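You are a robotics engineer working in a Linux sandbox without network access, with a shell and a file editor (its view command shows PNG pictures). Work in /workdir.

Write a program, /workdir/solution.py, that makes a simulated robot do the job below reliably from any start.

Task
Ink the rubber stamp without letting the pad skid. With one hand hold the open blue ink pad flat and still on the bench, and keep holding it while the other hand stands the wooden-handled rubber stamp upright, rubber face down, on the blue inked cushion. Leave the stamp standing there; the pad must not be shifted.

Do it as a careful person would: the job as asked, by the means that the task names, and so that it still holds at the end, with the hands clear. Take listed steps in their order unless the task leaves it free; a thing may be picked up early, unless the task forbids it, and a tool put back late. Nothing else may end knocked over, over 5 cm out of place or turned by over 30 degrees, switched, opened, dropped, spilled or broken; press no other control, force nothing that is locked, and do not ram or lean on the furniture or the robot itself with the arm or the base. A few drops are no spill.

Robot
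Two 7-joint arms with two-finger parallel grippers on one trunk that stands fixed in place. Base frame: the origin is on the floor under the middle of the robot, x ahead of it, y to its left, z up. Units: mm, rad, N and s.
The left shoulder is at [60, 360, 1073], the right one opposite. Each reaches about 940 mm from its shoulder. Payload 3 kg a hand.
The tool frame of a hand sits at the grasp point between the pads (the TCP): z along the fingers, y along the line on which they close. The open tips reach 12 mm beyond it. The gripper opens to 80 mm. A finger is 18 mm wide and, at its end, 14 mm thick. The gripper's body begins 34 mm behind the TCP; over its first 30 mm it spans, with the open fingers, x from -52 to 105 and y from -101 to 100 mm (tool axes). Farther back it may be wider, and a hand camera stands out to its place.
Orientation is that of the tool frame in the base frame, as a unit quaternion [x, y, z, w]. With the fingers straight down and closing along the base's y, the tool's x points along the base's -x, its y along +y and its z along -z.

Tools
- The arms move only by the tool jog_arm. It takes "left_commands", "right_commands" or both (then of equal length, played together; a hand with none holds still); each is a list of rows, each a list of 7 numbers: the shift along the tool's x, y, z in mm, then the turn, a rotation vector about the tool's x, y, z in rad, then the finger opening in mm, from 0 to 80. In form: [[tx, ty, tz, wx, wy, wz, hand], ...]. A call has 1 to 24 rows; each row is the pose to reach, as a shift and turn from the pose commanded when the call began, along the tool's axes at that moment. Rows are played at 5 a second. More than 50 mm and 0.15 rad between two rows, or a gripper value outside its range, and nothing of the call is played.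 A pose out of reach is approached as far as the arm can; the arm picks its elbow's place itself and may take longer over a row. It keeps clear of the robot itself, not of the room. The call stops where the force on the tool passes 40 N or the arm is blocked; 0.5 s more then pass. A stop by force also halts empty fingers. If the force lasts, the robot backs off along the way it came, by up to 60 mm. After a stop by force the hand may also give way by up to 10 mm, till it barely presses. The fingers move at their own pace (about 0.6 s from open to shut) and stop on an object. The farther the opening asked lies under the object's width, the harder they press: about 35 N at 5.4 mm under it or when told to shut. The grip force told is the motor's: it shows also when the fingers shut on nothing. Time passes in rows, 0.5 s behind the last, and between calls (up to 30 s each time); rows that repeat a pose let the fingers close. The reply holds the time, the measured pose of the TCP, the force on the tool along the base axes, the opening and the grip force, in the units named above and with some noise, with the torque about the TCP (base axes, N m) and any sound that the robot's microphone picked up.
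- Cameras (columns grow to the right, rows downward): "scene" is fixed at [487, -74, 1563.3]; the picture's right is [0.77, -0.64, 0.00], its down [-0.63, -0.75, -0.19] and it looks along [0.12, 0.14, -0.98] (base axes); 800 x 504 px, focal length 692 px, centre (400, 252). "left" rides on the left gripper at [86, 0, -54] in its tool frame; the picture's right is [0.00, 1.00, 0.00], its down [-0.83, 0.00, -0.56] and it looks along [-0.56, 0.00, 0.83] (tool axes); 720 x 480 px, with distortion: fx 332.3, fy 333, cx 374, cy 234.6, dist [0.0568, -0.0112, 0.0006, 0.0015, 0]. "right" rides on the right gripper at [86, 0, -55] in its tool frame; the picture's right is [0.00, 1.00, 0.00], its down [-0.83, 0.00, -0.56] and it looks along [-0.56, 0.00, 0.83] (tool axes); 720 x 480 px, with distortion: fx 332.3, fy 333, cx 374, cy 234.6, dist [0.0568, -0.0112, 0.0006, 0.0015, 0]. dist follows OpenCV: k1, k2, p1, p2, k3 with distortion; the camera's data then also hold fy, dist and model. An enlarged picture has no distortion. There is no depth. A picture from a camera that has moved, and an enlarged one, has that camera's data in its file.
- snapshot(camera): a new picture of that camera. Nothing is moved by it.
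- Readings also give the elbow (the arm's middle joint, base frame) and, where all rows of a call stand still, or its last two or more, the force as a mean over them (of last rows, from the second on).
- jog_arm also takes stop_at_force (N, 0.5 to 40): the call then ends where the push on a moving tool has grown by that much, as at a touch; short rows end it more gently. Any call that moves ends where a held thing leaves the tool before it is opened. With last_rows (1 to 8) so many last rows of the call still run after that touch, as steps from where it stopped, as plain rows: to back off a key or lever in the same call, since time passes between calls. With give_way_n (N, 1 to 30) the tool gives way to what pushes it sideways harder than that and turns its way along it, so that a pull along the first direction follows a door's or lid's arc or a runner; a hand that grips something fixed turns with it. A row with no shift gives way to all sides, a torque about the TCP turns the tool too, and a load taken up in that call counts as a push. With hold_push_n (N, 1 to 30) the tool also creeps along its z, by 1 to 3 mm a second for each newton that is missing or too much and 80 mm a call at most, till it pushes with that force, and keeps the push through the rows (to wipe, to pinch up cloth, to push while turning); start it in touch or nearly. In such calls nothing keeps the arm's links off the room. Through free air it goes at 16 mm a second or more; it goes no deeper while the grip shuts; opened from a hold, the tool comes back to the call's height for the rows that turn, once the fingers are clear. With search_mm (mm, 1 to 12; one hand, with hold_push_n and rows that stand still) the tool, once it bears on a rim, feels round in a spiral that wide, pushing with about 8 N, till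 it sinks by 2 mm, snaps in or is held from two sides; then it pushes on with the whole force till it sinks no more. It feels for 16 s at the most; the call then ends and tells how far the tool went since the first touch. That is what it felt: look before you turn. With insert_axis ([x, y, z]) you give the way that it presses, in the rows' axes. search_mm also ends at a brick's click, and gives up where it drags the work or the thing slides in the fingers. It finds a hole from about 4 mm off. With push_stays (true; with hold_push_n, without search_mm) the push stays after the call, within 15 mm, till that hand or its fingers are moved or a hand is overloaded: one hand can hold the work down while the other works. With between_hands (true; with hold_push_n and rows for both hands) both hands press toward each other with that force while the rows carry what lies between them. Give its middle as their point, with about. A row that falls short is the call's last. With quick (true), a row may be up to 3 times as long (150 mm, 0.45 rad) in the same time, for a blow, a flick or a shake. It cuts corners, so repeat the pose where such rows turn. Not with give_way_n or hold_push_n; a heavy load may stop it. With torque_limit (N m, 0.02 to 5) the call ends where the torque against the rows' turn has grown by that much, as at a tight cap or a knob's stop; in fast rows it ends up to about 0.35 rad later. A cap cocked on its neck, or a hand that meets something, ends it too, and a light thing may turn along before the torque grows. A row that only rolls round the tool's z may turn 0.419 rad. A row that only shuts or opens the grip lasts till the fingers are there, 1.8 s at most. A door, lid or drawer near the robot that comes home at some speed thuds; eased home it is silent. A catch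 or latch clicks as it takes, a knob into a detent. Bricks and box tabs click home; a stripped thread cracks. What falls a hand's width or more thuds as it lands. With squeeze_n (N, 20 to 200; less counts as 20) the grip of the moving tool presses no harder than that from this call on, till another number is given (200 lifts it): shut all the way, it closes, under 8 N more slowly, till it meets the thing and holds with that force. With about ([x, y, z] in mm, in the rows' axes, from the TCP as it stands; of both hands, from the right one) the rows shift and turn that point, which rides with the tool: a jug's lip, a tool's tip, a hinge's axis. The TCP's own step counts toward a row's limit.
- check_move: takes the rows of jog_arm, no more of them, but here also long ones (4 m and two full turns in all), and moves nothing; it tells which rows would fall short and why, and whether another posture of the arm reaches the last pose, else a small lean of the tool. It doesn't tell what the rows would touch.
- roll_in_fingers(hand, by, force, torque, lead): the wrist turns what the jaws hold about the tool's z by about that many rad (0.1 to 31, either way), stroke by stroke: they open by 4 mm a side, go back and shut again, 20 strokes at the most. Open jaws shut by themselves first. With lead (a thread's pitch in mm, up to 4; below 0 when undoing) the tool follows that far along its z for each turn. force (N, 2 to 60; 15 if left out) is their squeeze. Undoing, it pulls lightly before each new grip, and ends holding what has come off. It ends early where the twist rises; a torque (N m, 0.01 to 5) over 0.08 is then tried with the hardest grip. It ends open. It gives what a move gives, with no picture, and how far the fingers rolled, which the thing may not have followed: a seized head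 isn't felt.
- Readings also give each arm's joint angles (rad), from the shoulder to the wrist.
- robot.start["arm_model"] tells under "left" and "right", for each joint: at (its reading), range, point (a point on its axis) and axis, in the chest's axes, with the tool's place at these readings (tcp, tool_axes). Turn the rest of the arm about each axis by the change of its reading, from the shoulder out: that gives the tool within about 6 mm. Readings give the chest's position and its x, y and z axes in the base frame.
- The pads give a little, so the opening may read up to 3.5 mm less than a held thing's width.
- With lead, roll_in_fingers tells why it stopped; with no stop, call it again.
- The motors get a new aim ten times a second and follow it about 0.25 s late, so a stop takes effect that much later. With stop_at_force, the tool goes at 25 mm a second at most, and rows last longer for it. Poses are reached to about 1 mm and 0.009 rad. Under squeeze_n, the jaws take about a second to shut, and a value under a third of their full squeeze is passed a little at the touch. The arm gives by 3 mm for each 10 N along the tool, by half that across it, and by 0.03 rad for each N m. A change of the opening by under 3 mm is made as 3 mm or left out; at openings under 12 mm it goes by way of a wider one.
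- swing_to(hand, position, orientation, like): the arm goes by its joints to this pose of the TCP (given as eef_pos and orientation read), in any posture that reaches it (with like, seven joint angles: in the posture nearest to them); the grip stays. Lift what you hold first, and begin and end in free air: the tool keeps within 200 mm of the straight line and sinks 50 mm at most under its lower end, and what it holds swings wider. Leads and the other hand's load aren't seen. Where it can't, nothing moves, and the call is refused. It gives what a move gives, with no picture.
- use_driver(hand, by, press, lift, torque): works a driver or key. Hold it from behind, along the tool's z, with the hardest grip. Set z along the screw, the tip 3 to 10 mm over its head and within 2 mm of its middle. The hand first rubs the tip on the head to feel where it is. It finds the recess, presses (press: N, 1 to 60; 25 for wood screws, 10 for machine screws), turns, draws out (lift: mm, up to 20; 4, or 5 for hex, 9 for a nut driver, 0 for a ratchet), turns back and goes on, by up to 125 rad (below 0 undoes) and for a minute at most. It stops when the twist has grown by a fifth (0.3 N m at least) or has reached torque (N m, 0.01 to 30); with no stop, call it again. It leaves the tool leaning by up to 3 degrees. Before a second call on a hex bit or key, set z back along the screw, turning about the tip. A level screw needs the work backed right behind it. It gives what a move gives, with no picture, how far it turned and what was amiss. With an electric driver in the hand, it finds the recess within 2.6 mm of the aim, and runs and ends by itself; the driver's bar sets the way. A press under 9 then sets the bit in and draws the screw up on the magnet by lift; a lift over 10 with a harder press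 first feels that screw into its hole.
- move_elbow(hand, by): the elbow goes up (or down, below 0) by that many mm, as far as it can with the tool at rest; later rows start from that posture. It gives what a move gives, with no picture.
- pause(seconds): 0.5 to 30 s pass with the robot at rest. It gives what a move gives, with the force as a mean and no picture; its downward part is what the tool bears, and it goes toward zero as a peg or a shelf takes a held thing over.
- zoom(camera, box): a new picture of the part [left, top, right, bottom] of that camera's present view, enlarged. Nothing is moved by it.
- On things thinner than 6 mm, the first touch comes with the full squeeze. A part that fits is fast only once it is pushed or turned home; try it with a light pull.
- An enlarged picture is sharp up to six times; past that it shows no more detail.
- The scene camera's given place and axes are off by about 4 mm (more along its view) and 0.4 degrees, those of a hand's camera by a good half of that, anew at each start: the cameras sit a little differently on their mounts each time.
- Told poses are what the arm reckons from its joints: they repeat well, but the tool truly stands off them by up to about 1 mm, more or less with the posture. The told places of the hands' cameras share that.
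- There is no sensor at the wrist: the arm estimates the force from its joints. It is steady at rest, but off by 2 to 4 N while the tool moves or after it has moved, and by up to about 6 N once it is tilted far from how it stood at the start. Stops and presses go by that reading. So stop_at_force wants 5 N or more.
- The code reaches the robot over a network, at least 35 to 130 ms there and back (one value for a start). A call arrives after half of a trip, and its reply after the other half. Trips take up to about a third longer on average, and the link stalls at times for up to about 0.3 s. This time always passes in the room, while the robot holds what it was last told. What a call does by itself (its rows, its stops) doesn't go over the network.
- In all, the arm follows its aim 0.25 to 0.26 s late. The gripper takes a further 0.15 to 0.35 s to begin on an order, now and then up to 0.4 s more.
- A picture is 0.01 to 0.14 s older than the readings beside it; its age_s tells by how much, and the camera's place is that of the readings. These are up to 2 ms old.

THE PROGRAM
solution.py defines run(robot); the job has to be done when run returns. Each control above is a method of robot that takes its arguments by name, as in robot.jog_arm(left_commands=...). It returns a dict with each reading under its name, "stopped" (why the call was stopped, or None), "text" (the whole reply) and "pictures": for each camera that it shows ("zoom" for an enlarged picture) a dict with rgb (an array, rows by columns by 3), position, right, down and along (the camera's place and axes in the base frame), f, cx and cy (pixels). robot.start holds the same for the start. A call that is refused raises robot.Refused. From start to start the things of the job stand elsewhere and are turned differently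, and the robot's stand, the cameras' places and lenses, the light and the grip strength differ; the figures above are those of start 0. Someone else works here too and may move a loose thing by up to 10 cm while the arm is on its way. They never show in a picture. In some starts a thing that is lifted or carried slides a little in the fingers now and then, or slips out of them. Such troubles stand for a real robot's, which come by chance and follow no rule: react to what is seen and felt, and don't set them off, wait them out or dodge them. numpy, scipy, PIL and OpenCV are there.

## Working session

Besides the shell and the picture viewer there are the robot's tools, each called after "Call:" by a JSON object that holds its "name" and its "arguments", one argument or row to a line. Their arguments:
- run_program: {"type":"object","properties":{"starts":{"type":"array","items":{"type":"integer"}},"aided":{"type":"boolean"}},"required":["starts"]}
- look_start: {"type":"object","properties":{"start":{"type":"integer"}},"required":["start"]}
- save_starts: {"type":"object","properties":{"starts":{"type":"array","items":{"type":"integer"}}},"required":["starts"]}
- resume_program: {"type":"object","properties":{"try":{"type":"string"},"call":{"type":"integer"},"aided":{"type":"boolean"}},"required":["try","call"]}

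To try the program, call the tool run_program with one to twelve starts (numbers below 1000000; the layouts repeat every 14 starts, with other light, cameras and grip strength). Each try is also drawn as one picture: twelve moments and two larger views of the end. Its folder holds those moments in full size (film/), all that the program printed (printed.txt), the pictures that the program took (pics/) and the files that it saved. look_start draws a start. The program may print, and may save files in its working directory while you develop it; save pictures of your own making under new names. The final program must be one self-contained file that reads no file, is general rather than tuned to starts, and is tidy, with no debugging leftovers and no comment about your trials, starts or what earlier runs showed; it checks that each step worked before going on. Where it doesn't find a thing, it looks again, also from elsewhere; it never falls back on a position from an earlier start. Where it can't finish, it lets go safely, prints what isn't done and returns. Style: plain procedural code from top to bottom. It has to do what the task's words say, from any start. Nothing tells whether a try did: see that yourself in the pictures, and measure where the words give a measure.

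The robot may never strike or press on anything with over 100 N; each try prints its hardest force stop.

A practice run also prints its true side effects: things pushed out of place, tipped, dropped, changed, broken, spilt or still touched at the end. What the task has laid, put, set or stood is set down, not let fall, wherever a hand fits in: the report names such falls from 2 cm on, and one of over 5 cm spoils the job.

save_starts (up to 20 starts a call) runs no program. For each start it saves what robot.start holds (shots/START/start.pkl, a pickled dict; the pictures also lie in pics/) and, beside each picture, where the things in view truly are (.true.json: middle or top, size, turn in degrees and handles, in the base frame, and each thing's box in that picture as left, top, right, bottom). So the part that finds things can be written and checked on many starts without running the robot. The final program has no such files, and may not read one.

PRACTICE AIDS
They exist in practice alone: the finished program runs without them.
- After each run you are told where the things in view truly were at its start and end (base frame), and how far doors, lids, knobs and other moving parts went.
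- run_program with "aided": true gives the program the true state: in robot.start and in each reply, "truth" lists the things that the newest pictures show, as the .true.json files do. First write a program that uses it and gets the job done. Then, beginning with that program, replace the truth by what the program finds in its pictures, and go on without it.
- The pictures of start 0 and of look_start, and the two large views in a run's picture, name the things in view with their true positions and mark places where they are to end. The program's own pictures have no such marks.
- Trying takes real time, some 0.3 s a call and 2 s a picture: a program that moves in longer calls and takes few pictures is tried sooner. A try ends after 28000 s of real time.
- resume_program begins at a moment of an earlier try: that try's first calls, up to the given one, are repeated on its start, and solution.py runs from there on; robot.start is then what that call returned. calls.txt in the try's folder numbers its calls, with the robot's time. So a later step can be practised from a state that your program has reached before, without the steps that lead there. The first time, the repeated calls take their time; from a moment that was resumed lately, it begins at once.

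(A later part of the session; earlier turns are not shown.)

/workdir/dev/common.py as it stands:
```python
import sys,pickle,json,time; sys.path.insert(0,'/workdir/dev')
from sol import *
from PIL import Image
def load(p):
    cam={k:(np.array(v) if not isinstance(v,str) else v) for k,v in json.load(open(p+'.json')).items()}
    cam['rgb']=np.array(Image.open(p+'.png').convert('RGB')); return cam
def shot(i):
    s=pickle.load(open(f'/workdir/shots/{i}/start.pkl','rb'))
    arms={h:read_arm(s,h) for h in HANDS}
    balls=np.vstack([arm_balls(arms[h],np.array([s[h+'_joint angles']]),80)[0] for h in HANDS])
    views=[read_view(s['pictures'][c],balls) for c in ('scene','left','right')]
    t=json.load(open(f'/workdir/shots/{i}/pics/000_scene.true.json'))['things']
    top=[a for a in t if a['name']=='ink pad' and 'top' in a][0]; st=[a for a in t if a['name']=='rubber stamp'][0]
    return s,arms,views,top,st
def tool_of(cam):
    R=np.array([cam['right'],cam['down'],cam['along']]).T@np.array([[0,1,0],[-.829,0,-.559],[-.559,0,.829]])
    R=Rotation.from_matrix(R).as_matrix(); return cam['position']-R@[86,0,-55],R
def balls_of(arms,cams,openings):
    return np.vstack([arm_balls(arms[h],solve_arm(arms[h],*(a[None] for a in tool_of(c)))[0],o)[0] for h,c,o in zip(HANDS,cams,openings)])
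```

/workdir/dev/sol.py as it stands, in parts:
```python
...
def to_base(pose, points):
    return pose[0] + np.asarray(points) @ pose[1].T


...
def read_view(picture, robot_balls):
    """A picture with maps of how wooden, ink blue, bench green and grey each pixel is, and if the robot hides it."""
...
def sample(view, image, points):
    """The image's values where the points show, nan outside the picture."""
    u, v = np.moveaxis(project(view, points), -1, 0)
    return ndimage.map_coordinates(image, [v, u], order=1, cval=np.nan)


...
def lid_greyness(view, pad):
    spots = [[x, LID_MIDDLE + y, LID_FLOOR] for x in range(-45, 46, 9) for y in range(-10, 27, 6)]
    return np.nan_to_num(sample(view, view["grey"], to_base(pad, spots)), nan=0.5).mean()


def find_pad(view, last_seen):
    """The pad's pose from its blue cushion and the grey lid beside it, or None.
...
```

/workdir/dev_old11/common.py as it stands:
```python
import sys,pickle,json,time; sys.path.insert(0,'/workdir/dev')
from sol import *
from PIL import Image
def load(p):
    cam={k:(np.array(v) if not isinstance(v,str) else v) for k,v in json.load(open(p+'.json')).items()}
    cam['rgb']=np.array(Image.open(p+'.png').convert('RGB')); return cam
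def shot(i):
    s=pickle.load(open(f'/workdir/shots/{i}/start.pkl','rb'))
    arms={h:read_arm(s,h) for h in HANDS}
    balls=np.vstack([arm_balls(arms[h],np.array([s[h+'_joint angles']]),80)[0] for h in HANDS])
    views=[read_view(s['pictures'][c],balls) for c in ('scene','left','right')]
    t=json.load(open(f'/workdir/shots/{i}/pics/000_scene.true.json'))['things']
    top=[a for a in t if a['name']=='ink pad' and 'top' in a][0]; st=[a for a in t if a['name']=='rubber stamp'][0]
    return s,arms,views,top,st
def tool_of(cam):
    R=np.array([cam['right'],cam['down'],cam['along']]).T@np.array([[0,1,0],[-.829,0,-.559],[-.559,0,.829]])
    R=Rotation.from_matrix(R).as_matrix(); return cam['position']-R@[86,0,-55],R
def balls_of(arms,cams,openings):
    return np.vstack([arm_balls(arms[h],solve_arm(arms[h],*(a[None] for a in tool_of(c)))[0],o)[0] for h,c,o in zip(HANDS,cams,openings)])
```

Call:
{"name": "run_program", "arguments": {
  "starts": [286,287,288,289,290,291,292,293,294,295,296,297]
}}

```text
start 286: the program ran to its end; ended at 70 s after 38 calls; force stops 0; side effects: none; picture: runs/068_start286/film.png
truly, at the start (base frame, mm): ink pad middle [680.0, -55.0, 728.0], turned 85.0 degrees; rubber stamp middle [832.0, 172.0, 759.0], turned 108.0 degrees; ink pad top [716.0, -58.0, 734.0], turned 85.0 degrees; jug base middle [678.0, -472.0, 960.0], turned 78.0 degrees; based vacuum jug middle [683.0, -448.0, 841.0], turned 78.0 degrees; marker pen middle [800.0, -210.0, 729.0], turned 0.0 degrees; jug lid middle [679.0, -469.0, 729.0], turned to 0.0 degrees (shut 0.0, open 70.0)
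truly, at the end (base frame, mm): ink pad middle [681.0, -55.0, 728.0], turned 85.0 degrees; rubber stamp middle [717.0, -49.0, 773.0], turned 84.0 degrees; ink pad top [717.0, -58.0, 734.0], turned 85.0 degrees; jug base middle [678.0, -472.0, 960.0], turned 78.0 degrees; based vacuum jug middle [683.0, -448.0, 841.0], turned 78.0 degrees; jug lid middle [679.0, -469.0, 729.0], turned to 0.0 degrees (shut 0.0, open 70.0); socket wrench middle [688.0, -638.0, 756.0], turned -136.0 degrees
truly, parts that move: jug lid turns from 0 (shut) to 70 (open) degrees: 0 at the start, 0 to 0 on the way, 0 at the end
Done: the stamp stands on the cushion.

start 287: the program ran to its end; ended at 96 s after 53 calls; force stops 0; side effects: none; picture: runs/068_start287/film.png
truly, at the start (base frame, mm): ink pad middle [735.0, 54.0, 728.0], turned -137.0 degrees; rubber stamp middle [665.0, 294.0, 759.0], turned -148.0 degrees; ink pad top [710.0, 80.0, 734.0], turned -137.0 degrees; jug base middle [678.0, -522.0, 960.0], turned 78.0 degrees; based vacuum jug middle [683.0, -498.0, 841.0], turned 78.0 degrees; jug lid middle [679.0, -519.0, 729.0], turned to 0.0 degrees (shut 0.0, open 70.0); socket wrench middle [688.0, -688.0, 756.0], turned -136.0 degrees; jug base middle [760.0, -850.0, 860.0], turned -171.0 degrees
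truly, at the end (base frame, mm): ink pad middle [770.0, -27.0, 728.0], turned -139.0 degrees; rubber stamp middle [747.0, -1.0, 773.0], turned -139.0 degrees; ink pad top [746.0, 0.0, 734.0], turned -139.0 degrees; jug base middle [678.0, -522.0, 960.0], turned 78.0 degrees; based vacuum jug middle [683.0, -498.0, 841.0], turned 78.0 degrees; jug lid middle [679.0, -519.0, 729.0], turned to 0.0 degrees (shut 0.0, open 70.0)
truly, parts that move: jug lid turns from 0 (shut) to 70 (open) degrees: 0 at the start, 0 to 0 on the way, 0 at the end
Setback: the pad isn't where it was
Done: the stamp stands on the cushion.

start 288: the program ran to its end; ended at 164 s after 72 calls; force stops 0; side effects: none; picture: runs/068_start288/film.png
truly, at the start (base frame, mm): ink pad middle [837.0, -14.0, 728.0], turned 21.0 degrees; rubber stamp middle [748.0, 164.0, 759.0], turned 130.0 degrees; ink pad top [850.0, -48.0, 734.0], turned 21.0 degrees; marker pen middle [850.0, -260.0, 729.0], turned 0.0 degrees; based vacuum jug middle [733.0, -498.0, 841.0], turned 78.0 degrees; jug lid middle [729.0, -519.0, 729.0], turned to 0.0 degrees (shut 0.0, open 70.0)
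truly, at the end (base frame, mm): ink pad middle [838.0, -14.0, 728.0], turned 21.0 degrees; rubber stamp middle [841.0, -50.0, 773.0], turned -159.0 degrees; ink pad top [851.0, -48.0, 734.0], turned 21.0 degrees; jug base middle [728.0, -522.0, 960.0], turned 78.0 degrees; based vacuum jug middle [733.0, -498.0, 841.0], turned 78.0 degrees; jug lid middle [729.0, -519.0, 729.0], turned to 0.0 degrees (shut 0.0, open 70.0)
truly, parts that move: jug lid turns from 0 (shut) to 70 (open) degrees: 0 at the start, 0 to 0 on the way, 0 at the end
Setback: the stamp isn't between the fingers
Done: the stamp stands on the cushion.

start 289: the program ran to its end; ended at 89 s after 52 calls; force stops 0; side effects: none; picture: runs/068_start289/film.png
truly, at the start (base frame, mm): ink pad middle [729.0, -18.0, 728.0], turned 107.0 degrees; rubber stamp middle [681.0, 209.0, 759.0], turned 120.0 degrees; ink pad top [764.0, -7.0, 734.0], turned 107.0 degrees; based vacuum jug middle [683.0, -498.0, 841.0], turned 78.0 degrees; marker pen middle [800.0, -260.0, 729.0], turned 0.0 degrees; jug lid middle [679.0, -519.0, 729.0], turned to 0.0 degrees (shut 0.0, open 70.0)
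truly, at the end (base frame, mm): ink pad middle [732.0, -97.0, 728.0], turned 103.0 degrees; rubber stamp middle [767.0, -80.0, 773.0], turned 119.0 degrees; ink pad top [767.0, -89.0, 734.0], turned 103.0 degrees; jug base middle [678.0, -522.0, 960.0], turned 78.0 degrees; based vacuum jug middle [683.0, -498.0, 841.0], turned 78.0 degrees; jug lid middle [679.0, -519.0, 729.0], turned to 0.0 degrees (shut 0.0, open 70.0)
truly, parts that move: jug lid turns from 0 (shut) to 70 (open) degrees: 0 at the start, 0 to 0 on the way, 0 at the end
Setback: the pad isn't where it was
Done: the stamp stands on the cushion.

start 290: the program ran to its end; ended at 72 s after 37 calls; force stops 0; side effects: none; picture: runs/068_start290/film.png
truly, at the start (base frame, mm): ink pad middle [731.0, 178.0, 728.0], turned -93.0 degrees; rubber stamp middle [596.0, 242.0, 759.0], turned -70.0 degrees; ink pad top [695.0, 180.0, 734.0], turned -93.0 degrees; marker pen middle [750.0, -210.0, 729.0], turned 0.0 degrees; socket wrench middle [950.0, 110.0, 756.0], turned -10.0 degrees
truly, at the end (base frame, mm): ink pad middle [733.0, 178.0, 728.0], turned -93.0 degrees; rubber stamp middle [697.0, 170.0, 773.0], turned -94.0 degrees; ink pad top [697.0, 180.0, 734.0], turned -93.0 degrees; jug base middle [628.0, -472.0, 960.0], turned 78.0 degrees; based vacuum jug middle [633.0, -448.0, 841.0], turned 78.0 degrees; jug lid middle [629.0, -469.0, 729.0], turned to 0.0 degrees (shut 0.0, open 70.0); socket wrench middle [638.0, -638.0, 756.0], turned -136.0 degrees
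truly, parts that move: jug lid turns from 0 (shut) to 70 (open) degrees: 0 at the start, 0 to 0 on the way, 0 at the end
Done: the stamp stands on the cushion.

start 291: the program ran to its end; ended at 66 s after 36 calls; force stops 0; side effects: none; picture: runs/068_start291/film.png
truly, at the start (base frame, mm): ink pad middle [646.0, -117.0, 728.0], turned 104.0 degrees; rubber stamp middle [739.0, 348.0, 759.0], turned -138.0 degrees; ink pad top [681.0, -108.0, 734.0], turned 104.0 degrees; jug base middle [628.0, -522.0, 960.0], turned 78.0 degrees; based vacuum jug middle [633.0, -498.0, 841.0], turned 78.0 degrees; marker pen middle [750.0, -260.0, 729.0], turned 0.0 degrees; jug lid middle [629.0, -519.0, 729.0], turned to 0.0 degrees (shut 0.0, open 70.0); baseless vacuum jug middle [942.0, 592.0, 841.0], turned 30.0 degrees
truly, at the end (base frame, mm): ink pad middle [647.0, -117.0, 728.0], turned 104.0 degrees; rubber stamp middle [684.0, -108.0, 773.0], turned 103.0 degrees; ink pad top [682.0, -108.0, 734.0], turned 104.0 degrees; jug base middle [628.0, -522.0, 960.0], turned 78.0 degrees; based vacuum jug middle [633.0, -498.0, 841.0], turned 78.0 degrees; jug lid middle [629.0, -519.0, 729.0], turned to 0.0 degrees (shut 0.0, open 70.0); socket wrench middle [638.0, -688.0, 756.0], turned -136.0 degrees
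truly, parts that move: jug lid turns from 0 (shut) to 70 (open) degrees: 0 at the start, 0 to 0 on the way, 0 at the end
Done: the stamp stands on the cushion.

start 292: the program ran to its end; ended at 249 s after 108 calls; force stops 0; side effects: none; picture: runs/068_start292/film.png
truly, at the start (base frame, mm): ink pad middle [792.0, -76.0, 728.0], turned 86.0 degrees; rubber stamp middle [619.0, 197.0, 759.0], turned 3.0 degrees; ink pad top [828.0, -78.0, 734.0], turned 86.0 degrees; marker pen middle [750.0, -260.0, 729.0], turned 0.0 degrees; based vacuum jug middle [633.0, -498.0, 841.0], turned 78.0 degrees; jug lid middle [629.0, -519.0, 729.0], turned to 0.0 degrees (shut 0.0, open 70.0); baseless vacuum jug middle [942.0, 592.0, 841.0], turned 30.0 degrees
truly, at the end (base frame, mm): ink pad middle [814.0, -5.0, 728.0], turned 89.0 degrees; rubber stamp middle [852.0, -16.0, 773.0], turned 88.0 degrees; ink pad top [850.0, -6.0, 734.0], turned 89.0 degrees; jug base middle [628.0, -522.0, 960.0], turned 78.0 degrees; based vacuum jug middle [633.0, -498.0, 841.0], turned 78.0 degrees; jug lid middle [629.0, -519.0, 729.0], turned to 0.0 degrees (shut 0.0, open 70.0); socket wrench middle [638.0, -688.0, 756.0], turned -136.0 degrees
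truly, parts that move: jug lid turns from 0 (shut) to 70 (open) degrees: 0 at the start, 0 to 0 on the way, 0 at the end
Setback: the stamp isn't between the fingers
Setback: the pad isn't where it was
Setback: the stamp isn't between the fingers
Setback: the stamp isn't between the fingers
Setback: the stamp isn't between the fingers
Done: the stamp stands on the cushion.

start 293: the program ran to its end; ended at 104 s after 51 calls; force stops 0; side effects: none; picture: runs/068_start293/film.png
truly, at the start (base frame, mm): ink pad middle [714.0, -38.0, 728.0], turned 34.0 degrees; rubber stamp middle [725.0, 104.0, 759.0], turned 11.0 degrees; ink pad top [735.0, -68.0, 734.0], turned 34.0 degrees; based vacuum jug middle [733.0, -498.0, 841.0], turned 78.0 degrees; marker pen middle [850.0, -260.0, 729.0], turned 0.0 degrees
truly, at the end (base frame, mm): ink pad middle [785.0, -23.0, 728.0], turned 37.0 degrees; rubber stamp middle [808.0, -51.0, 773.0], turned 36.0 degrees; ink pad top [807.0, -52.0, 734.0], turned 37.0 degrees; jug base middle [728.0, -522.0, 960.0], turned 78.0 degrees; based vacuum jug middle [733.0, -498.0, 841.0], turned 78.0 degrees; jug lid middle [729.0, -519.0, 729.0], turned to 0.0 degrees (shut 0.0, open 70.0)
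truly, parts that move: jug lid turns from 0 (shut) to 70 (open) degrees: 0 at the start, 0 to 0 on the way, 0 at the end
Setback: the pad isn't where it was
Done: the stamp stands on the cushion.

start 294: the program ran to its end; ended at 81 s after 38 calls; force stops 0; side effects: none; picture: runs/068_start294/film.png
truly, at the start (base frame, mm): ink pad middle [605.0, 35.0, 728.0], turned 11.0 degrees; rubber stamp middle [762.0, 11.0, 759.0], turned 49.0 degrees; ink pad top [612.0, -1.0, 734.0], turned 11.0 degrees; based vacuum jug middle [633.0, -498.0, 841.0], turned 78.0 degrees; marker pen middle [750.0, -260.0, 729.0], turned 0.0 degrees; jug lid middle [629.0, -519.0, 729.0], turned to 0.0 degrees (shut 0.0, open 70.0); socket wrench middle [950.0, 60.0, 756.0], turned -10.0 degrees
truly, at the end (base frame, mm): ink pad middle [606.0, 35.0, 728.0], turned 11.0 degrees; rubber stamp middle [613.0, 0.0, 773.0], turned -169.0 degrees; ink pad top [613.0, -1.0, 734.0], turned 11.0 degrees; jug base middle [628.0, -522.0, 960.0], turned 78.0 degrees; based vacuum jug middle [633.0, -498.0, 841.0], turned 78.0 degrees; jug lid middle [629.0, -519.0, 729.0], turned to 0.0 degrees (shut 0.0, open 70.0); socket wrench middle [638.0, -688.0, 756.0], turned -136.0 degrees
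truly, parts that move: jug lid turns from 0 (shut) to 70 (open) degrees: 0 at the start, 0 to 0 on the way, 0 at the end
Done: the stamp stands on the cushion.

start 295: the program ran to its end; ended at 81 s after 36 calls; force stops 0; side effects: none; picture: runs/068_start295/film.png
truly, at the start (base frame, mm): ink pad middle [715.0, 26.0, 728.0], turned 88.0 degrees; rubber stamp middle [726.0, 158.0, 759.0], turned 64.0 degrees; ink pad top [751.0, 25.0, 734.0], turned 88.0 degrees
truly, at the end (base frame, mm): ink pad middle [715.0, 26.0, 728.0], turned 88.0 degrees; rubber stamp middle [750.0, 34.0, 773.0], turned 89.0 degrees; ink pad top [751.0, 24.0, 734.0], turned 88.0 degrees; jug base middle [728.0, -522.0, 960.0], turned 78.0 degrees; based vacuum jug middle [733.0, -498.0, 841.0], turned 78.0 degrees; jug lid middle [729.0, -519.0, 729.0], turned to 0.0 degrees (shut 0.0, open 70.0)
truly, parts that move: jug lid turns from 0 (shut) to 70 (open) degrees: 0 at the start, 0 to 0 on the way, 0 at the end
Done: the stamp stands on the cushion.

start 296: the program ran to its end; ended at 99 s after 49 calls; force stops 0; side effects: none; picture: runs/068_start296/film.png
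truly, at the start (base frame, mm): ink pad middle [790.0, -49.0, 728.0], turned -89.0 degrees; rubber stamp middle [706.0, 73.0, 759.0], turned -74.0 degrees; ink pad top [754.0, -50.0, 734.0], turned -89.0 degrees; marker pen middle [800.0, -310.0, 729.0], turned 0.0 degrees
truly, at the end (base frame, mm): ink pad middle [831.0, -11.0, 728.0], turned -91.0 degrees; rubber stamp middle [795.0, -2.0, 773.0], turned -90.0 degrees; ink pad top [795.0, -10.0, 734.0], turned -91.0 degrees; jug base middle [678.0, -572.0, 960.0], turned 78.0 degrees; based vacuum jug middle [683.0, -548.0, 841.0], turned 78.0 degrees; jug lid middle [679.0, -569.0, 729.0], turned to 0.0 degrees (shut 0.0, open 70.0)
truly, parts that move: jug lid turns from 0 (shut) to 70 (open) degrees: 0 at the start, 0 to 0 on the way, 0 at the end
Setback: the pad isn't where it was
Done: the stamp stands on the cushion.

start 297: the program ran to its end; ended at 109 s after 50 calls; force stops 0; side effects: none; picture: runs/068_start297/film.png
truly, at the start (base frame, mm): ink pad middle [709.0, -118.0, 728.0], turned -64.0 degrees; rubber stamp middle [678.0, 46.0, 759.0], turned -131.0 degrees; ink pad top [676.0, -134.0, 734.0], turned -64.0 degrees; jug base middle [678.0, -572.0, 960.0], turned 78.0 degrees; based vacuum jug middle [683.0, -548.0, 841.0], turned 78.0 degrees; marker pen middle [800.0, -310.0, 729.0], turned 0.0 degrees; jug lid middle [679.0, -569.0, 729.0], turned to 0.0 degrees (shut 0.0, open 70.0)
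truly, at the end (base frame, mm): ink pad middle [710.0, -63.0, 728.0], turned -64.0 degrees; rubber stamp middle [676.0, -78.0, 773.0], turned -64.0 degrees; ink pad top [677.0, -78.0, 734.0], turned -64.0 degrees; jug base middle [678.0, -572.0, 960.0], turned 78.0 degrees; based vacuum jug middle [683.0, -548.0, 841.0], turned 78.0 degrees; jug lid middle [679.0, -569.0, 729.0], turned to 0.0 degrees (shut 0.0, open 70.0)
truly, parts that move: jug lid turns from 0 (shut) to 70 (open) degrees: 0 at the start, 0 to 0 on the way, 0 at the end
Setback: the pad isn't where it was
Done: the stamp stands on the cushion.
```

```bash
cd /workdir/dev; cat t23.py; python t23.py 068
```

```text
from common import *
import glob,os,re
def shift(run):
    pics=sorted(glob.glob(run+'/pics/*_scene.png'))
    a,b=load(pics[0][:-4]),load(pics[-1][:-4])
    far=np.array([[0,0,-5000,1.]])
    va,vb=read_view(a,far),read_view(b,far)
    pa=find_pad(va,None); 
    if pa is None: return None
    pa=find_pad(va,(np.append(pa[0][:2],720.),pa[1]))
    # rectify both to the pad plane
    xs,ys=np.arange(-75,75,.5),np.arange(-55,130,.5)
    P=np.stack(np.meshgrid(xs,ys,[6.],indexing='ij'),-1)[:,:,0]
    def rect(v):
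        return np.dstack([np.nan_to_num(sample(v,v['rgb'][...,c].astype(np.float32),to_base(pa,P))) for c in range(3)])
    A,B=rect(va),rect(vb)
    m=np.ones(A.shape[:2],np.uint8)
    m&=~ndimage.binary_dilation(np.nan_to_num(sample(vb,vb['wood'],to_base(pa,P)))>.3,iterations=20)
    m&=~ndimage.binary_dilation(np.nan_to_num(sample(va,va['wood'],to_base(pa,P)))>.3,iterations=20)
    m&=(np.abs(P[...,0])<62)&(P[...,1]>-43)&(P[...,1]<115)
    f=lambda I:cv2.GaussianBlur(np.float32(I[...,1]),(0,0),1.5)
    try: cc,W=cv2.findTransformECC(f(A),f(B),np.eye(2,3,dtype=np.float32),cv2.MOTION_EUCLIDEAN,(3,200,1e-6),m,1)
    except cv2.error: return None
    def d(x,y):
        p=np.array([(y+55)*2,(x+75)*2,1]); q=W@p-p[:2]; return (q[::-1]/2).astype(float).round(1)
    return round(cc,2),'cushion',d(0,0),'lid',d(0,72),'mid %.1f'%np.linalg.norm(d(0,36)),'turn %.1f'%np.degrees(np.arctan2(W[1,0],W[0,0]))
for run in sorted(sum((glob.glob('/workdir/runs/'+p+'_start*') for p in sys.argv[1:]),[])):
    print(os.path.basename(run),shift(run),'| MOVED' if "pad isn't where" in open(run+'/printed.txt').read() else '')
068_start286 (0.91, 'cushion', array([ 0.6, -0.5]), 'lid', array([ 0.4, -0.5]), 'mid 0.7', 'turn -0.1') 
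068_start287 None | MOVED
068_start288 (0.95, 'cushion', array([ 0.7, -0.5]), 'lid', array([ 0.5, -0.5]), 'mid 0.8', 'turn -0.2') 
068_start289 None | MOVED
068_start290 (0.92, 'cushion', array([-0.4,  2.4]), 'lid', array([-0.2,  2.4]), 'mid 2.4', 'turn 0.1') 
068_start291 (0.93, 'cushion', array([ 0.4, -0.3]), 'lid', array([ 0.1, -0.3]), 'mid 0.4', 'turn -0.2') 
068_start292 (0.11, 'cushion', array([-25.3, -13.3]), 'lid', array([-16.7, -13.8]), 'mid 25.0', 'turn 6.9') | MOVED
068_start293 None | MOVED
068_start294 (0.92, 'cushion', array([ 1.1, -0.2]), 'lid', array([ 1. , -0.2]), 'mid 1.0', 'turn -0.1') 
068_start295 (0.8, 'cushion', array([-0.1,  0.2]), 'lid', array([-0. ,  0.2]), 'mid 0.2', 'turn 0.0') 
068_start296 None | MOVED
068_start297 None | MOVED
```

View /workdir/runs/068_start292/film.png

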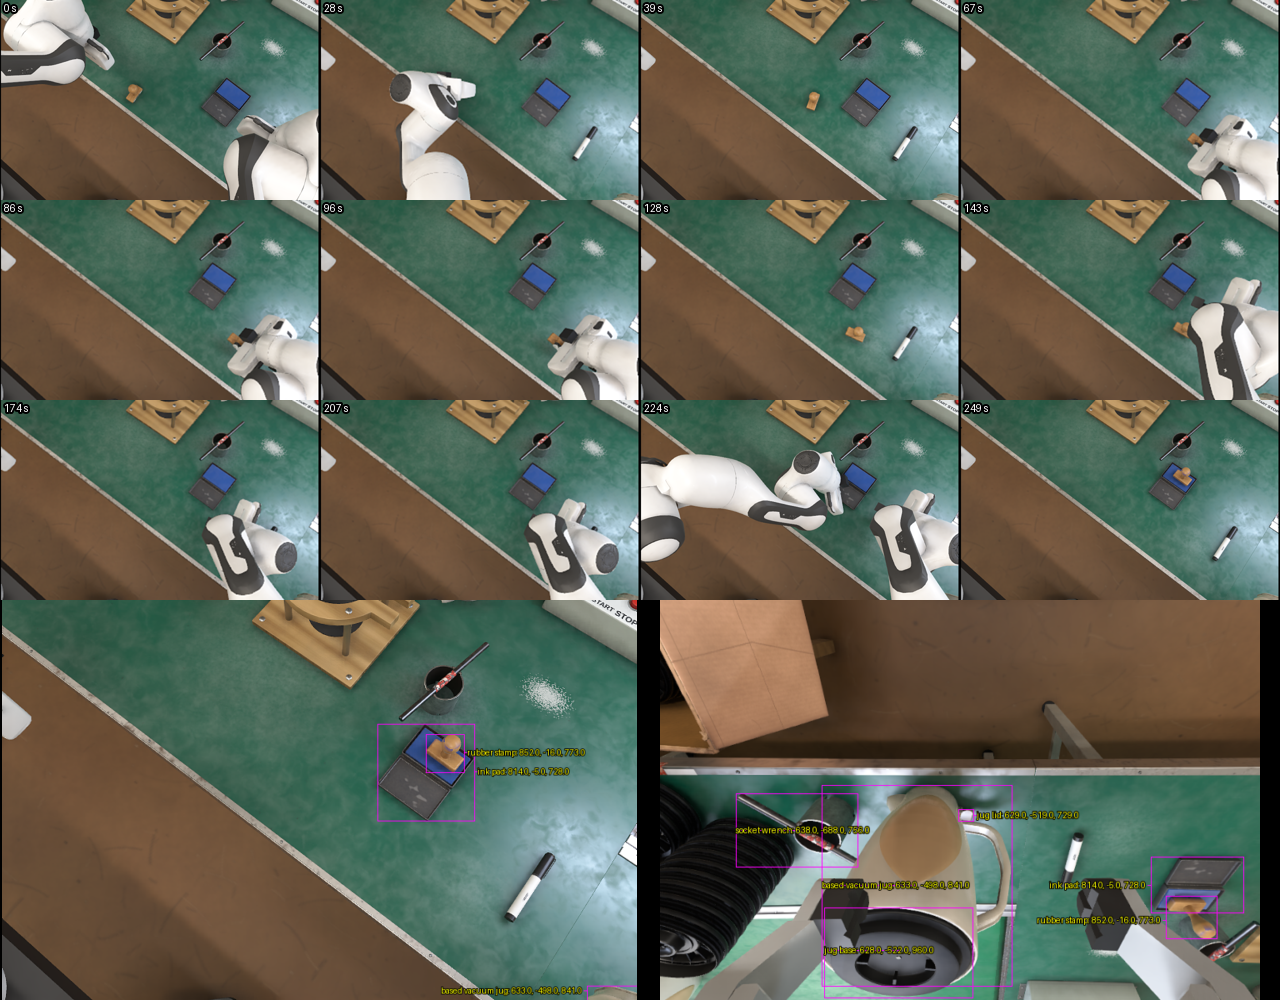

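View /workdir/runs/068_start289/film.png

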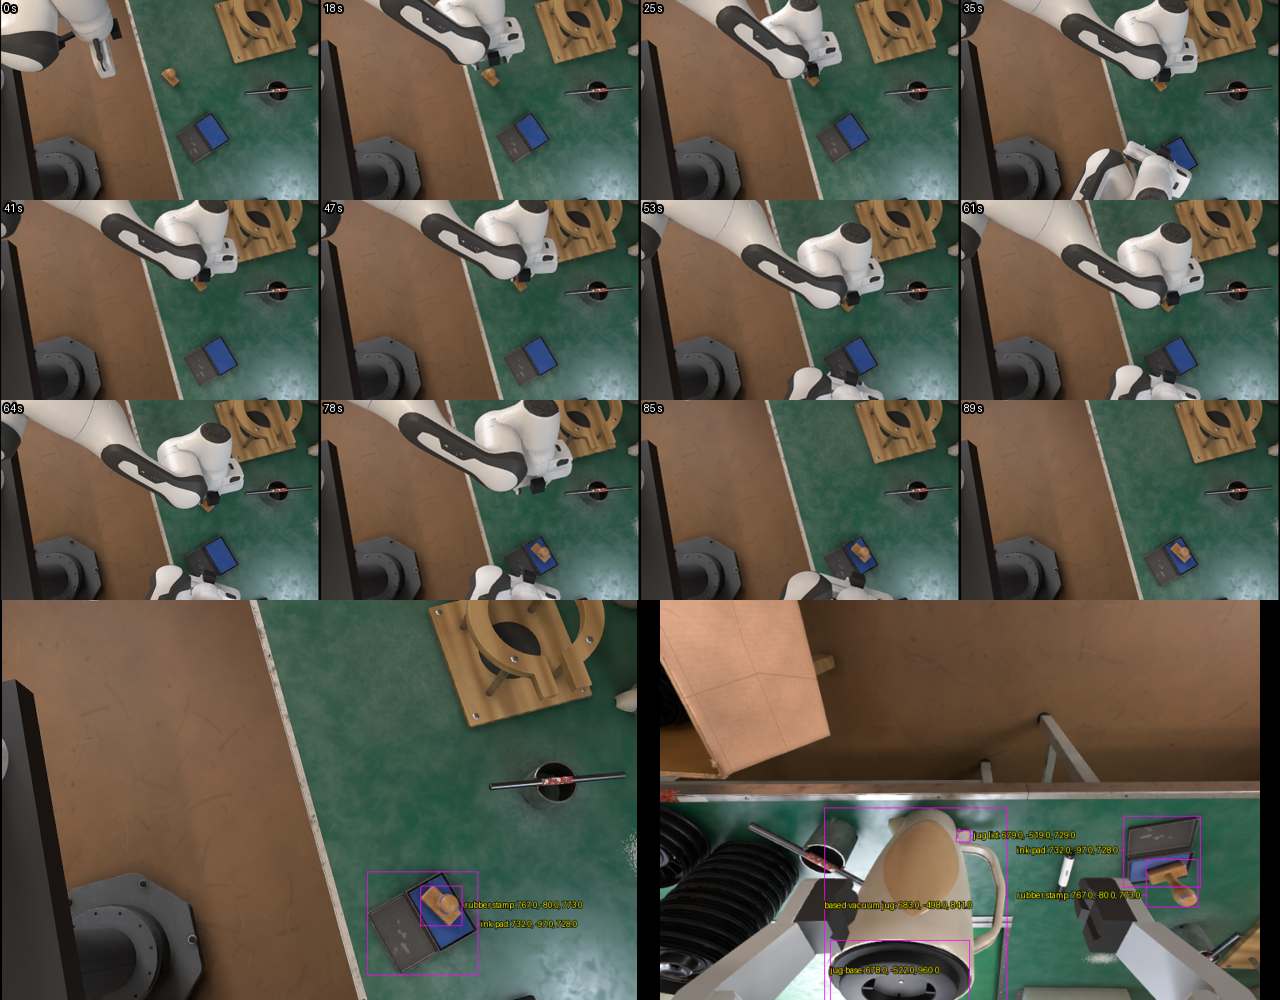

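```bash
cd /workdir/dev; python - <<'E'
s=open('t23.py').read()
s=s.replace("""    a,b=load(pics[0][:-4]),load(pics[-1][:-4])
""","""    b=load(pics[-1][:-4]); far=np.array([[0,0,-5000,1.]]); a=load(pics[0][:-4])
    if "pad isn't where" in open(run+'/printed.txt').read():
        best=0
        pb=find_pad(read_view(b,far),(np.array([0,0,720.]),np.eye(3)))
        for p in pics[1:-1]:
            c=load(p[:-4]); v=read_view(c,far); q=find_pad(v,None)
            if q is not None and (pb is None or np.linalg.norm((find_pad(v,(np.append(q[0][:2],720.),q[1]))[0]-pb[0])[:2])<25):
                g=lid_greyness(v,q)+np.nanmean(sample(v,v['rgb'].mean(2),to_base(q,[[x,y,4] for x in range(-50,51,10) for y in range(45,105,10)]))<130)
                if g>best+0.02: best,a=g,c
""")
open('t40.py','w').write(s)
E
python t40.py 068
```

```text
068_start286 (0.91, 'cushion', array([ 0.6, -0.5]), 'lid', array([ 0.4, -0.5]), 'mid 0.7', 'turn -0.1') 
068_start287 (0.87, 'cushion', array([-0.2,  1.1]), 'lid', array([-0.1,  1.1]), 'mid 1.1', 'turn 0.1') | MOVED
068_start288 (0.95, 'cushion', array([ 0.7, -0.5]), 'lid', array([ 0.5, -0.5]), 'mid 0.8', 'turn -0.2') 
068_start289 (0.97, 'cushion', array([-0.1, -0.6]), 'lid', array([-0. , -0.6]), 'mid 0.6', 'turn 0.0') | MOVED
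068_start290 (0.92, 'cushion', array([-0.4,  2.4]), 'lid', array([-0.2,  2.4]), 'mid 2.4', 'turn 0.1') 
068_start291 (0.93, 'cushion', array([ 0.4, -0.3]), 'lid', array([ 0.1, -0.3]), 'mid 0.4', 'turn -0.2') 
068_start292 (0.93, 'cushion', array([-0.2, -0.5]), 'lid', array([-0.1, -0.5]), 'mid 0.5', 'turn 0.0') | MOVED
068_start293 (0.89, 'cushion', array([ 0.1, -0.7]), 'lid', array([ 0.1, -0.7]), 'mid 0.7', 'turn -0.0') | MOVED
068_start294 (0.92, 'cushion', array([ 1.1, -0.2]), 'lid', array([ 1. , -0.2]), 'mid 1.0', 'turn -0.1') 
068_start295 (0.8, 'cushion', array([-0.1,  0.2]), 'lid', array([-0. ,  0.2]), 'mid 0.2', 'turn 0.0') 
068_start296 (0.97, 'cushion', array([ 0.9, -0.1]), 'lid', array([ 1. , -0.1]), 'mid 1.0', 'turn 0.1') | MOVED
068_start297 (0.95, 'cushion', array([0.6, 1. ]), 'lid', array([0.7, 1. ]), 'mid 1.2', 'turn 0.1') | MOVED
```

Call:
{"name": "run_program", "arguments": {
  "starts": [298,299,300,301,302,303,304,305,306,307,308,309]
}}

```text
start 298: the program ran to its end; ended at 72 s after 35 calls; force stops 0; side effects: none; picture: runs/069_start298/film.png
truly, at the start (base frame, mm): ink pad middle [710.0, -72.0, 728.0], turned -23.0 degrees; rubber stamp middle [647.0, 147.0, 759.0], turned 170.0 degrees; ink pad top [696.0, -105.0, 734.0], turned -23.0 degrees; marker pen middle [750.0, -260.0, 729.0], turned 0.0 degrees; based vacuum jug middle [633.0, -498.0, 841.0], turned 78.0 degrees; jug lid middle [629.0, -519.0, 729.0], turned to 0.0 degrees (shut 0.0, open 70.0)
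truly, at the end (base frame, mm): ink pad middle [712.0, -72.0, 728.0], turned -23.0 degrees; rubber stamp middle [699.0, -104.0, 773.0], turned 156.0 degrees; ink pad top [697.0, -105.0, 734.0], turned -23.0 degrees; jug base middle [628.0, -522.0, 960.0], turned 78.0 degrees; based vacuum jug middle [633.0, -498.0, 841.0], turned 78.0 degrees; jug lid middle [629.0, -519.0, 729.0], turned to 0.0 degrees (shut 0.0, open 70.0); socket wrench middle [638.0, -688.0, 756.0], turned -136.0 degrees
truly, parts that move: jug lid turns from 0 (shut) to 70 (open) degrees: 0 at the start, 0 to 0 on the way, 0 at the end
Done: the stamp stands on the cushion.

start 299: the program ran to its end; ended at 71 s after 40 calls; force stops 0; side effects: none; picture: runs/069_start299/film.png
truly, at the start (base frame, mm): ink pad middle [770.0, -71.0, 728.0], turned 113.0 degrees; rubber stamp middle [760.0, 218.0, 759.0], turned 158.0 degrees; ink pad top [803.0, -57.0, 734.0], turned 113.0 degrees; marker pen middle [800.0, -310.0, 729.0], turned 0.0 degrees; based vacuum jug middle [683.0, -548.0, 841.0], turned 78.0 degrees
truly, at the end (base frame, mm): ink pad middle [771.0, -71.0, 728.0], turned 113.0 degrees; rubber stamp middle [800.0, -51.0, 773.0], turned 113.0 degrees; ink pad top [804.0, -56.0, 734.0], turned 113.0 degrees; jug base middle [678.0, -572.0, 960.0], turned 78.0 degrees; based vacuum jug middle [683.0, -548.0, 841.0], turned 78.0 degrees; jug lid middle [679.0, -569.0, 729.0], turned to 0.0 degrees (shut 0.0, open 70.0)
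truly, parts that move: jug lid turns from 0 (shut) to 70 (open) degrees: 0 at the start, 0 to 0 on the way, 0 at the end
Done: the stamp stands on the cushion.

start 300: the program ran to its end; ended at 67 s after 36 calls; force stops 0; side effects: none; picture: runs/069_start300/film.png
truly, at the start (base frame, mm): ink pad middle [680.0, -55.0, 728.0], turned 85.0 degrees; rubber stamp middle [832.0, 172.0, 759.0], turned 108.0 degrees; ink pad top [716.0, -58.0, 734.0], turned 85.0 degrees; based vacuum jug middle [683.0, -448.0, 841.0], turned 78.0 degrees; marker pen middle [800.0, -210.0, 729.0], turned 0.0 degrees; jug lid middle [679.0, -469.0, 729.0], turned to 0.0 degrees (shut 0.0, open 70.0)
truly, at the end (base frame, mm): ink pad middle [680.0, -55.0, 728.0], turned 85.0 degrees; rubber stamp middle [718.0, -47.0, 773.0], turned 70.0 degrees; ink pad top [716.0, -58.0, 734.0], turned 85.0 degrees; jug base middle [678.0, -472.0, 960.0], turned 78.0 degrees; based vacuum jug middle [683.0, -448.0, 841.0], turned 78.0 degrees; jug lid middle [679.0, -469.0, 729.0], turned to 0.0 degrees (shut 0.0, open 70.0); socket wrench middle [688.0, -638.0, 756.0], turned -136.0 degrees
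truly, parts that move: jug lid turns from 0 (shut) to 70 (open) degrees: 0 at the start, 0 to 0 on the way, 0 at the end
Done: the stamp stands on the cushion.

start 301: the program ran to its end; ended at 87 s after 49 calls; force stops 0; side effects: none; picture: runs/069_start301/film.png
truly, at the start (base frame, mm): ink pad middle [735.0, 54.0, 728.0], turned -137.0 degrees; rubber stamp middle [665.0, 294.0, 759.0], turned -148.0 degrees; ink pad top [710.0, 80.0, 734.0], turned -137.0 degrees
truly, at the end (base frame, mm): ink pad middle [773.0, 9.0, 728.0], turned -136.0 degrees; rubber stamp middle [747.0, 33.0, 773.0], turned -138.0 degrees; ink pad top [748.0, 35.0, 734.0], turned -136.0 degrees; jug base middle [678.0, -522.0, 960.0], turned 78.0 degrees; based vacuum jug middle [683.0, -498.0, 841.0], turned 78.0 degrees; jug lid middle [679.0, -519.0, 729.0], turned to 0.0 degrees (shut 0.0, open 70.0)
truly, parts that move: jug lid turns from 0 (shut) to 70 (open) degrees: 0 at the start, 0 to 0 on the way, 0 at the end
Setback: the pad isn't where it was
Done: the stamp stands on the cushion.

start 302: the program ran to its end; ended at 77 s after 41 calls; force stops 0; side effects: none; picture: runs/069_start302/film.png
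truly, at the start (base frame, mm): ink pad middle [837.0, -14.0, 728.0], turned 21.0 degrees; rubber stamp middle [748.0, 164.0, 759.0], turned 130.0 degrees; ink pad top [850.0, -48.0, 734.0], turned 21.0 degrees; marker pen middle [850.0, -260.0, 729.0], turned 0.0 degrees; based vacuum jug middle [733.0, -498.0, 841.0], turned 78.0 degrees; jug lid middle [729.0, -519.0, 729.0], turned to 0.0 degrees (shut 0.0, open 70.0)
truly, at the end (base frame, mm): ink pad middle [838.0, -15.0, 728.0], turned 21.0 degrees; rubber stamp middle [842.0, -53.0, 773.0], turned -158.0 degrees; ink pad top [851.0, -48.0, 734.0], turned 21.0 degrees; jug base middle [728.0, -522.0, 960.0], turned 78.0 degrees; based vacuum jug middle [733.0, -498.0, 841.0], turned 78.0 degrees; jug lid middle [729.0, -519.0, 729.0], turned to 0.0 degrees (shut 0.0, open 70.0)
truly, parts that move: jug lid turns from 0 (shut) to 70 (open) degrees: 0 at the start, 0 to 0 on the way, 0 at the end
Done: the stamp stands on the cushion.

start 303: the program ran to its end; ended at 67 s after 40 calls; force stops 0; side effects: none; picture: runs/069_start303/film.png
truly, at the start (base frame, mm): ink pad middle [729.0, -18.0, 728.0], turned 107.0 degrees; rubber stamp middle [681.0, 209.0, 759.0], turned 120.0 degrees; ink pad top [764.0, -7.0, 734.0], turned 107.0 degrees; marker pen middle [800.0, -260.0, 729.0], turned 0.0 degrees; based vacuum jug middle [683.0, -498.0, 841.0], turned 78.0 degrees; jug lid middle [679.0, -519.0, 729.0], turned to 0.0 degrees (shut 0.0, open 70.0)
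truly, at the end (base frame, mm): ink pad middle [729.0, -17.0, 728.0], turned 107.0 degrees; rubber stamp middle [764.0, -7.0, 773.0], turned 108.0 degrees; ink pad top [763.0, -7.0, 734.0], turned 107.0 degrees; jug base middle [678.0, -522.0, 960.0], turned 78.0 degrees; based vacuum jug middle [683.0, -498.0, 841.0], turned 78.0 degrees; jug lid middle [679.0, -519.0, 729.0], turned to 0.0 degrees (shut 0.0, open 70.0)
truly, parts that move: jug lid turns from 0 (shut) to 70 (open) degrees: 0 at the start, 0 to 0 on the way, 0 at the end
Done: the stamp stands on the cushion.

start 304: the program ran to its end; ended at 79 s after 42 calls; force stops 0; side effects: none; picture: runs/069_start304/film.png
truly, at the start (base frame, mm): ink pad middle [731.0, 178.0, 728.0], turned -93.0 degrees; rubber stamp middle [596.0, 242.0, 759.0], turned -70.0 degrees; ink pad top [695.0, 180.0, 734.0], turned -93.0 degrees; marker pen middle [750.0, -210.0, 729.0], turned 0.0 degrees
truly, at the end (base frame, mm): ink pad middle [732.0, 178.0, 728.0], turned -93.0 degrees; rubber stamp middle [697.0, 180.0, 773.0], turned -92.0 degrees; ink pad top [696.0, 180.0, 734.0], turned -93.0 degrees; jug base middle [628.0, -472.0, 960.0], turned 78.0 degrees; based vacuum jug middle [633.0, -448.0, 841.0], turned 78.0 degrees; jug lid middle [629.0, -469.0, 729.0], turned to 0.0 degrees (shut 0.0, open 70.0); socket wrench middle [638.0, -638.0, 756.0], turned -136.0 degrees
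truly, parts that move: jug lid turns from 0 (shut) to 70 (open) degrees: 0 at the start, 0 to 0 on the way, 0 at the end
Done: the stamp stands on the cushion.

start 305: the program ran to its end; ended at 151 s after 78 calls; force stops 0; side effects: none; picture: runs/069_start305/film.png
truly, at the start (base frame, mm): ink pad middle [646.0, -117.0, 728.0], turned 104.0 degrees; rubber stamp middle [739.0, 348.0, 759.0], turned -138.0 degrees; ink pad top [681.0, -109.0, 734.0], turned 104.0 degrees; marker pen middle [750.0, -260.0, 729.0], turned 0.0 degrees; based vacuum jug middle [633.0, -498.0, 841.0], turned 78.0 degrees; jug lid middle [629.0, -519.0, 729.0], turned to 0.0 degrees (shut 0.0, open 70.0)
truly, at the end (base frame, mm): ink pad middle [649.0, -30.0, 728.0], turned 108.0 degrees; rubber stamp middle [684.0, -22.0, 773.0], turned 108.0 degrees; ink pad top [683.0, -19.0, 734.0], turned 108.0 degrees; jug base middle [628.0, -522.0, 960.0], turned 78.0 degrees; based vacuum jug middle [633.0, -498.0, 841.0], turned 78.0 degrees; jug lid middle [629.0, -519.0, 729.0], turned to 0.0 degrees (shut 0.0, open 70.0); socket wrench middle [638.0, -688.0, 756.0], turned -136.0 degrees
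truly, parts that move: jug lid turns from 0 (shut) to 70 (open) degrees: 0 at the start, 0 to 0 on the way, 0 at the end
Setback: the pad isn't where it was
Setback: the stamp isn't between the fingers
Done: the stamp stands on the cushion.

start 306: the program ran to its end; ended at 104 s after 50 calls; force stops 0; side effects: none; picture: runs/069_start306/film.png
truly, at the start (base frame, mm): ink pad middle [792.0, -76.0, 728.0], turned 87.0 degrees; rubber stamp middle [619.0, 197.0, 759.0], turned 4.0 degrees; ink pad top [828.0, -78.0, 734.0], turned 87.0 degrees; based vacuum jug middle [633.0, -498.0, 841.0], turned 78.0 degrees; marker pen middle [750.0, -260.0, 729.0], turned 0.0 degrees; jug lid middle [629.0, -519.0, 729.0], turned to 0.0 degrees (shut 0.0, open 70.0)
truly, at the end (base frame, mm): ink pad middle [767.0, -29.0, 728.0], turned 91.0 degrees; rubber stamp middle [804.0, -38.0, 773.0], turned 93.0 degrees; ink pad top [803.0, -28.0, 734.0], turned 91.0 degrees; jug base middle [628.0, -522.0, 960.0], turned 78.0 degrees; based vacuum jug middle [633.0, -498.0, 841.0], turned 78.0 degrees; jug lid middle [629.0, -519.0, 729.0], turned to 0.0 degrees (shut 0.0, open 70.0); socket wrench middle [638.0, -688.0, 756.0], turned -136.0 degrees
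truly, parts that move: jug lid turns from 0 (shut) to 70 (open) degrees: 0 at the start, 0 to 0 on the way, 0 at the end
Setback: the pad isn't where it was
Done: the stamp stands on the cushion.

start 307: the program ran to its end; ended at 79 s after 39 calls; force stops 0; side effects: none; picture: runs/069_start307/film.png
truly, at the start (base frame, mm): ink pad middle [714.0, -38.0, 728.0], turned 34.0 degrees; rubber stamp middle [725.0, 104.0, 759.0], turned 11.0 degrees; ink pad top [735.0, -68.0, 734.0], turned 34.0 degrees; marker pen middle [850.0, -260.0, 729.0], turned 0.0 degrees; based vacuum jug middle [733.0, -498.0, 841.0], turned 78.0 degrees; jug lid middle [729.0, -519.0, 729.0], turned to 0.0 degrees (shut 0.0, open 70.0)
truly, at the end (base frame, mm): ink pad middle [715.0, -38.0, 728.0], turned 34.0 degrees; rubber stamp middle [735.0, -67.0, 773.0], turned 33.0 degrees; ink pad top [735.0, -68.0, 734.0], turned 34.0 degrees; jug base middle [728.0, -522.0, 960.0], turned 78.0 degrees; based vacuum jug middle [733.0, -498.0, 841.0], turned 78.0 degrees; jug lid middle [729.0, -519.0, 729.0], turned to 0.0 degrees (shut 0.0, open 70.0)
truly, parts that move: jug lid turns from 0 (shut) to 70 (open) degrees: 0 at the start, 0 to 0 on the way, 0 at the end
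Done: the stamp stands on the cushion.

start 308: the program ran to its end; ended at 66 s after 35 calls; force stops 0; side effects: none; picture: runs/069_start308/film.png
truly, at the start (base frame, mm): ink pad middle [605.0, 35.0, 728.0], turned 11.0 degrees; rubber stamp middle [762.0, 11.0, 759.0], turned 49.0 degrees; ink pad top [612.0, -1.0, 734.0], turned 11.0 degrees; marker pen middle [750.0, -260.0, 729.0], turned 0.0 degrees; based vacuum jug middle [633.0, -498.0, 841.0], turned 78.0 degrees; jug lid middle [629.0, -519.0, 729.0], turned to 0.0 degrees (shut 0.0, open 70.0)
truly, at the end (base frame, mm): ink pad middle [606.0, 35.0, 728.0], turned 11.0 degrees; rubber stamp middle [615.0, -1.0, 773.0], turned 10.0 degrees; ink pad top [614.0, -1.0, 734.0], turned 11.0 degrees; jug base middle [628.0, -522.0, 960.0], turned 78.0 degrees; based vacuum jug middle [633.0, -498.0, 841.0], turned 78.0 degrees; jug lid middle [629.0, -519.0, 729.0], turned to 0.0 degrees (shut 0.0, open 70.0); socket wrench middle [638.0, -688.0, 756.0], turned -136.0 degrees
truly, parts that move: jug lid turns from 0 (shut) to 70 (open) degrees: 0 at the start, 0 to 0 on the way, 0 at the end
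Done: the stamp stands on the cushion.

start 309: the program ran to its end; ended at 73 s after 36 calls; force stops 0; side effects: none; picture: runs/069_start309/film.png
truly, at the start (base frame, mm): ink pad middle [715.0, 26.0, 728.0], turned 88.0 degrees; rubber stamp middle [726.0, 158.0, 759.0], turned 64.0 degrees; ink pad top [751.0, 25.0, 734.0], turned 88.0 degrees; marker pen middle [850.0, -260.0, 729.0], turned 0.0 degrees; based vacuum jug middle [733.0, -498.0, 841.0], turned 78.0 degrees; jug lid middle [729.0, -519.0, 729.0], turned to 0.0 degrees (shut 0.0, open 70.0)
truly, at the end (base frame, mm): ink pad middle [716.0, 26.0, 728.0], turned 88.0 degrees; rubber stamp middle [752.0, 34.0, 773.0], turned 88.0 degrees; ink pad top [752.0, 24.0, 734.0], turned 88.0 degrees; jug base middle [728.0, -522.0, 960.0], turned 78.0 degrees; based vacuum jug middle [733.0, -498.0, 841.0], turned 78.0 degrees; jug lid middle [729.0, -519.0, 729.0], turned to 0.0 degrees (shut 0.0, open 70.0)
truly, parts that move: jug lid turns from 0 (shut) to 70 (open) degrees: 0 at the start, 0 to 0 on the way, 0 at the end
Done: the stamp stands on the cushion.
```

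```bash
cd /workdir/dev; python t40.py 069; cd ..; cmp solution.py dev/final_v4.py && cmp solution.py runs/069_start309/solution.py && echo "solution.py is the tested version"; python - <<'E'
from PIL import Image
import glob
runs=sorted(glob.glob('/workdir/runs/068_start*')+glob.glob('/workdir/runs/069_start*'))
W,H=400,252
im=Image.new('RGB',(W*4,H*6))
for i,r in enumerate(runs):
    im.paste(Image.open(sorted(glob.glob(r+'/film/*.png'))[-1]).convert('RGB').resize((W,H)),(i%4*W,i//4*H))
im.save('/workdir/pics/ends.png')
E
```

```text
069_start298 (0.9, 'cushion', array([1.7, 0.8]), 'lid', array([1.8, 0.8]), 'mid 1.9', 'turn 0.1') 
069_start299 (0.94, 'cushion', array([ 0. , -0.7]), 'lid', array([ 0.3, -0.7]), 'mid 0.7', 'turn 0.2') 
069_start300 (0.93, 'cushion', array([0.4, 0.2]), 'lid', array([0.4, 0.2]), 'mid 0.4', 'turn 0.0') 
069_start301 None | MOVED
069_start302 (0.9, 'cushion', array([ 0.7, -0.6]), 'lid', array([ 0.8, -0.6]), 'mid 1.0', 'turn 0.0') 
069_start303 (0.83, 'cushion', array([ 0.4, -0. ]), 'lid', array([ 0.6, -0. ]), 'mid 0.5', 'turn 0.2') 
069_start304 (0.89, 'cushion', array([-0.2,  1.3]), 'lid', array([-0.1,  1.3]), 'mid 1.3', 'turn 0.0') 
069_start305 (0.96, 'cushion', array([-0.2, -0.1]), 'lid', array([-0.1, -0.1]), 'mid 0.1', 'turn 0.1') | MOVED
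069_start306 (0.96, 'cushion', array([-0.1, -0.3]), 'lid', array([-0.1, -0.3]), 'mid 0.3', 'turn 0.0') | MOVED
069_start307 (0.9, 'cushion', array([0.9, 0. ]), 'lid', array([0.7, 0. ]), 'mid 0.8', 'turn -0.2') 
069_start308 (0.94, 'cushion', array([ 1.2, -0.1]), 'lid', array([ 1.3, -0.1]), 'mid 1.2', 'turn 0.1') 
069_start309 (0.93, 'cushion', array([-0. , -0.3]), 'lid', array([-0. , -0.3]), 'mid 0.3', 'turn -0.0') 
solution.py is the tested version
```

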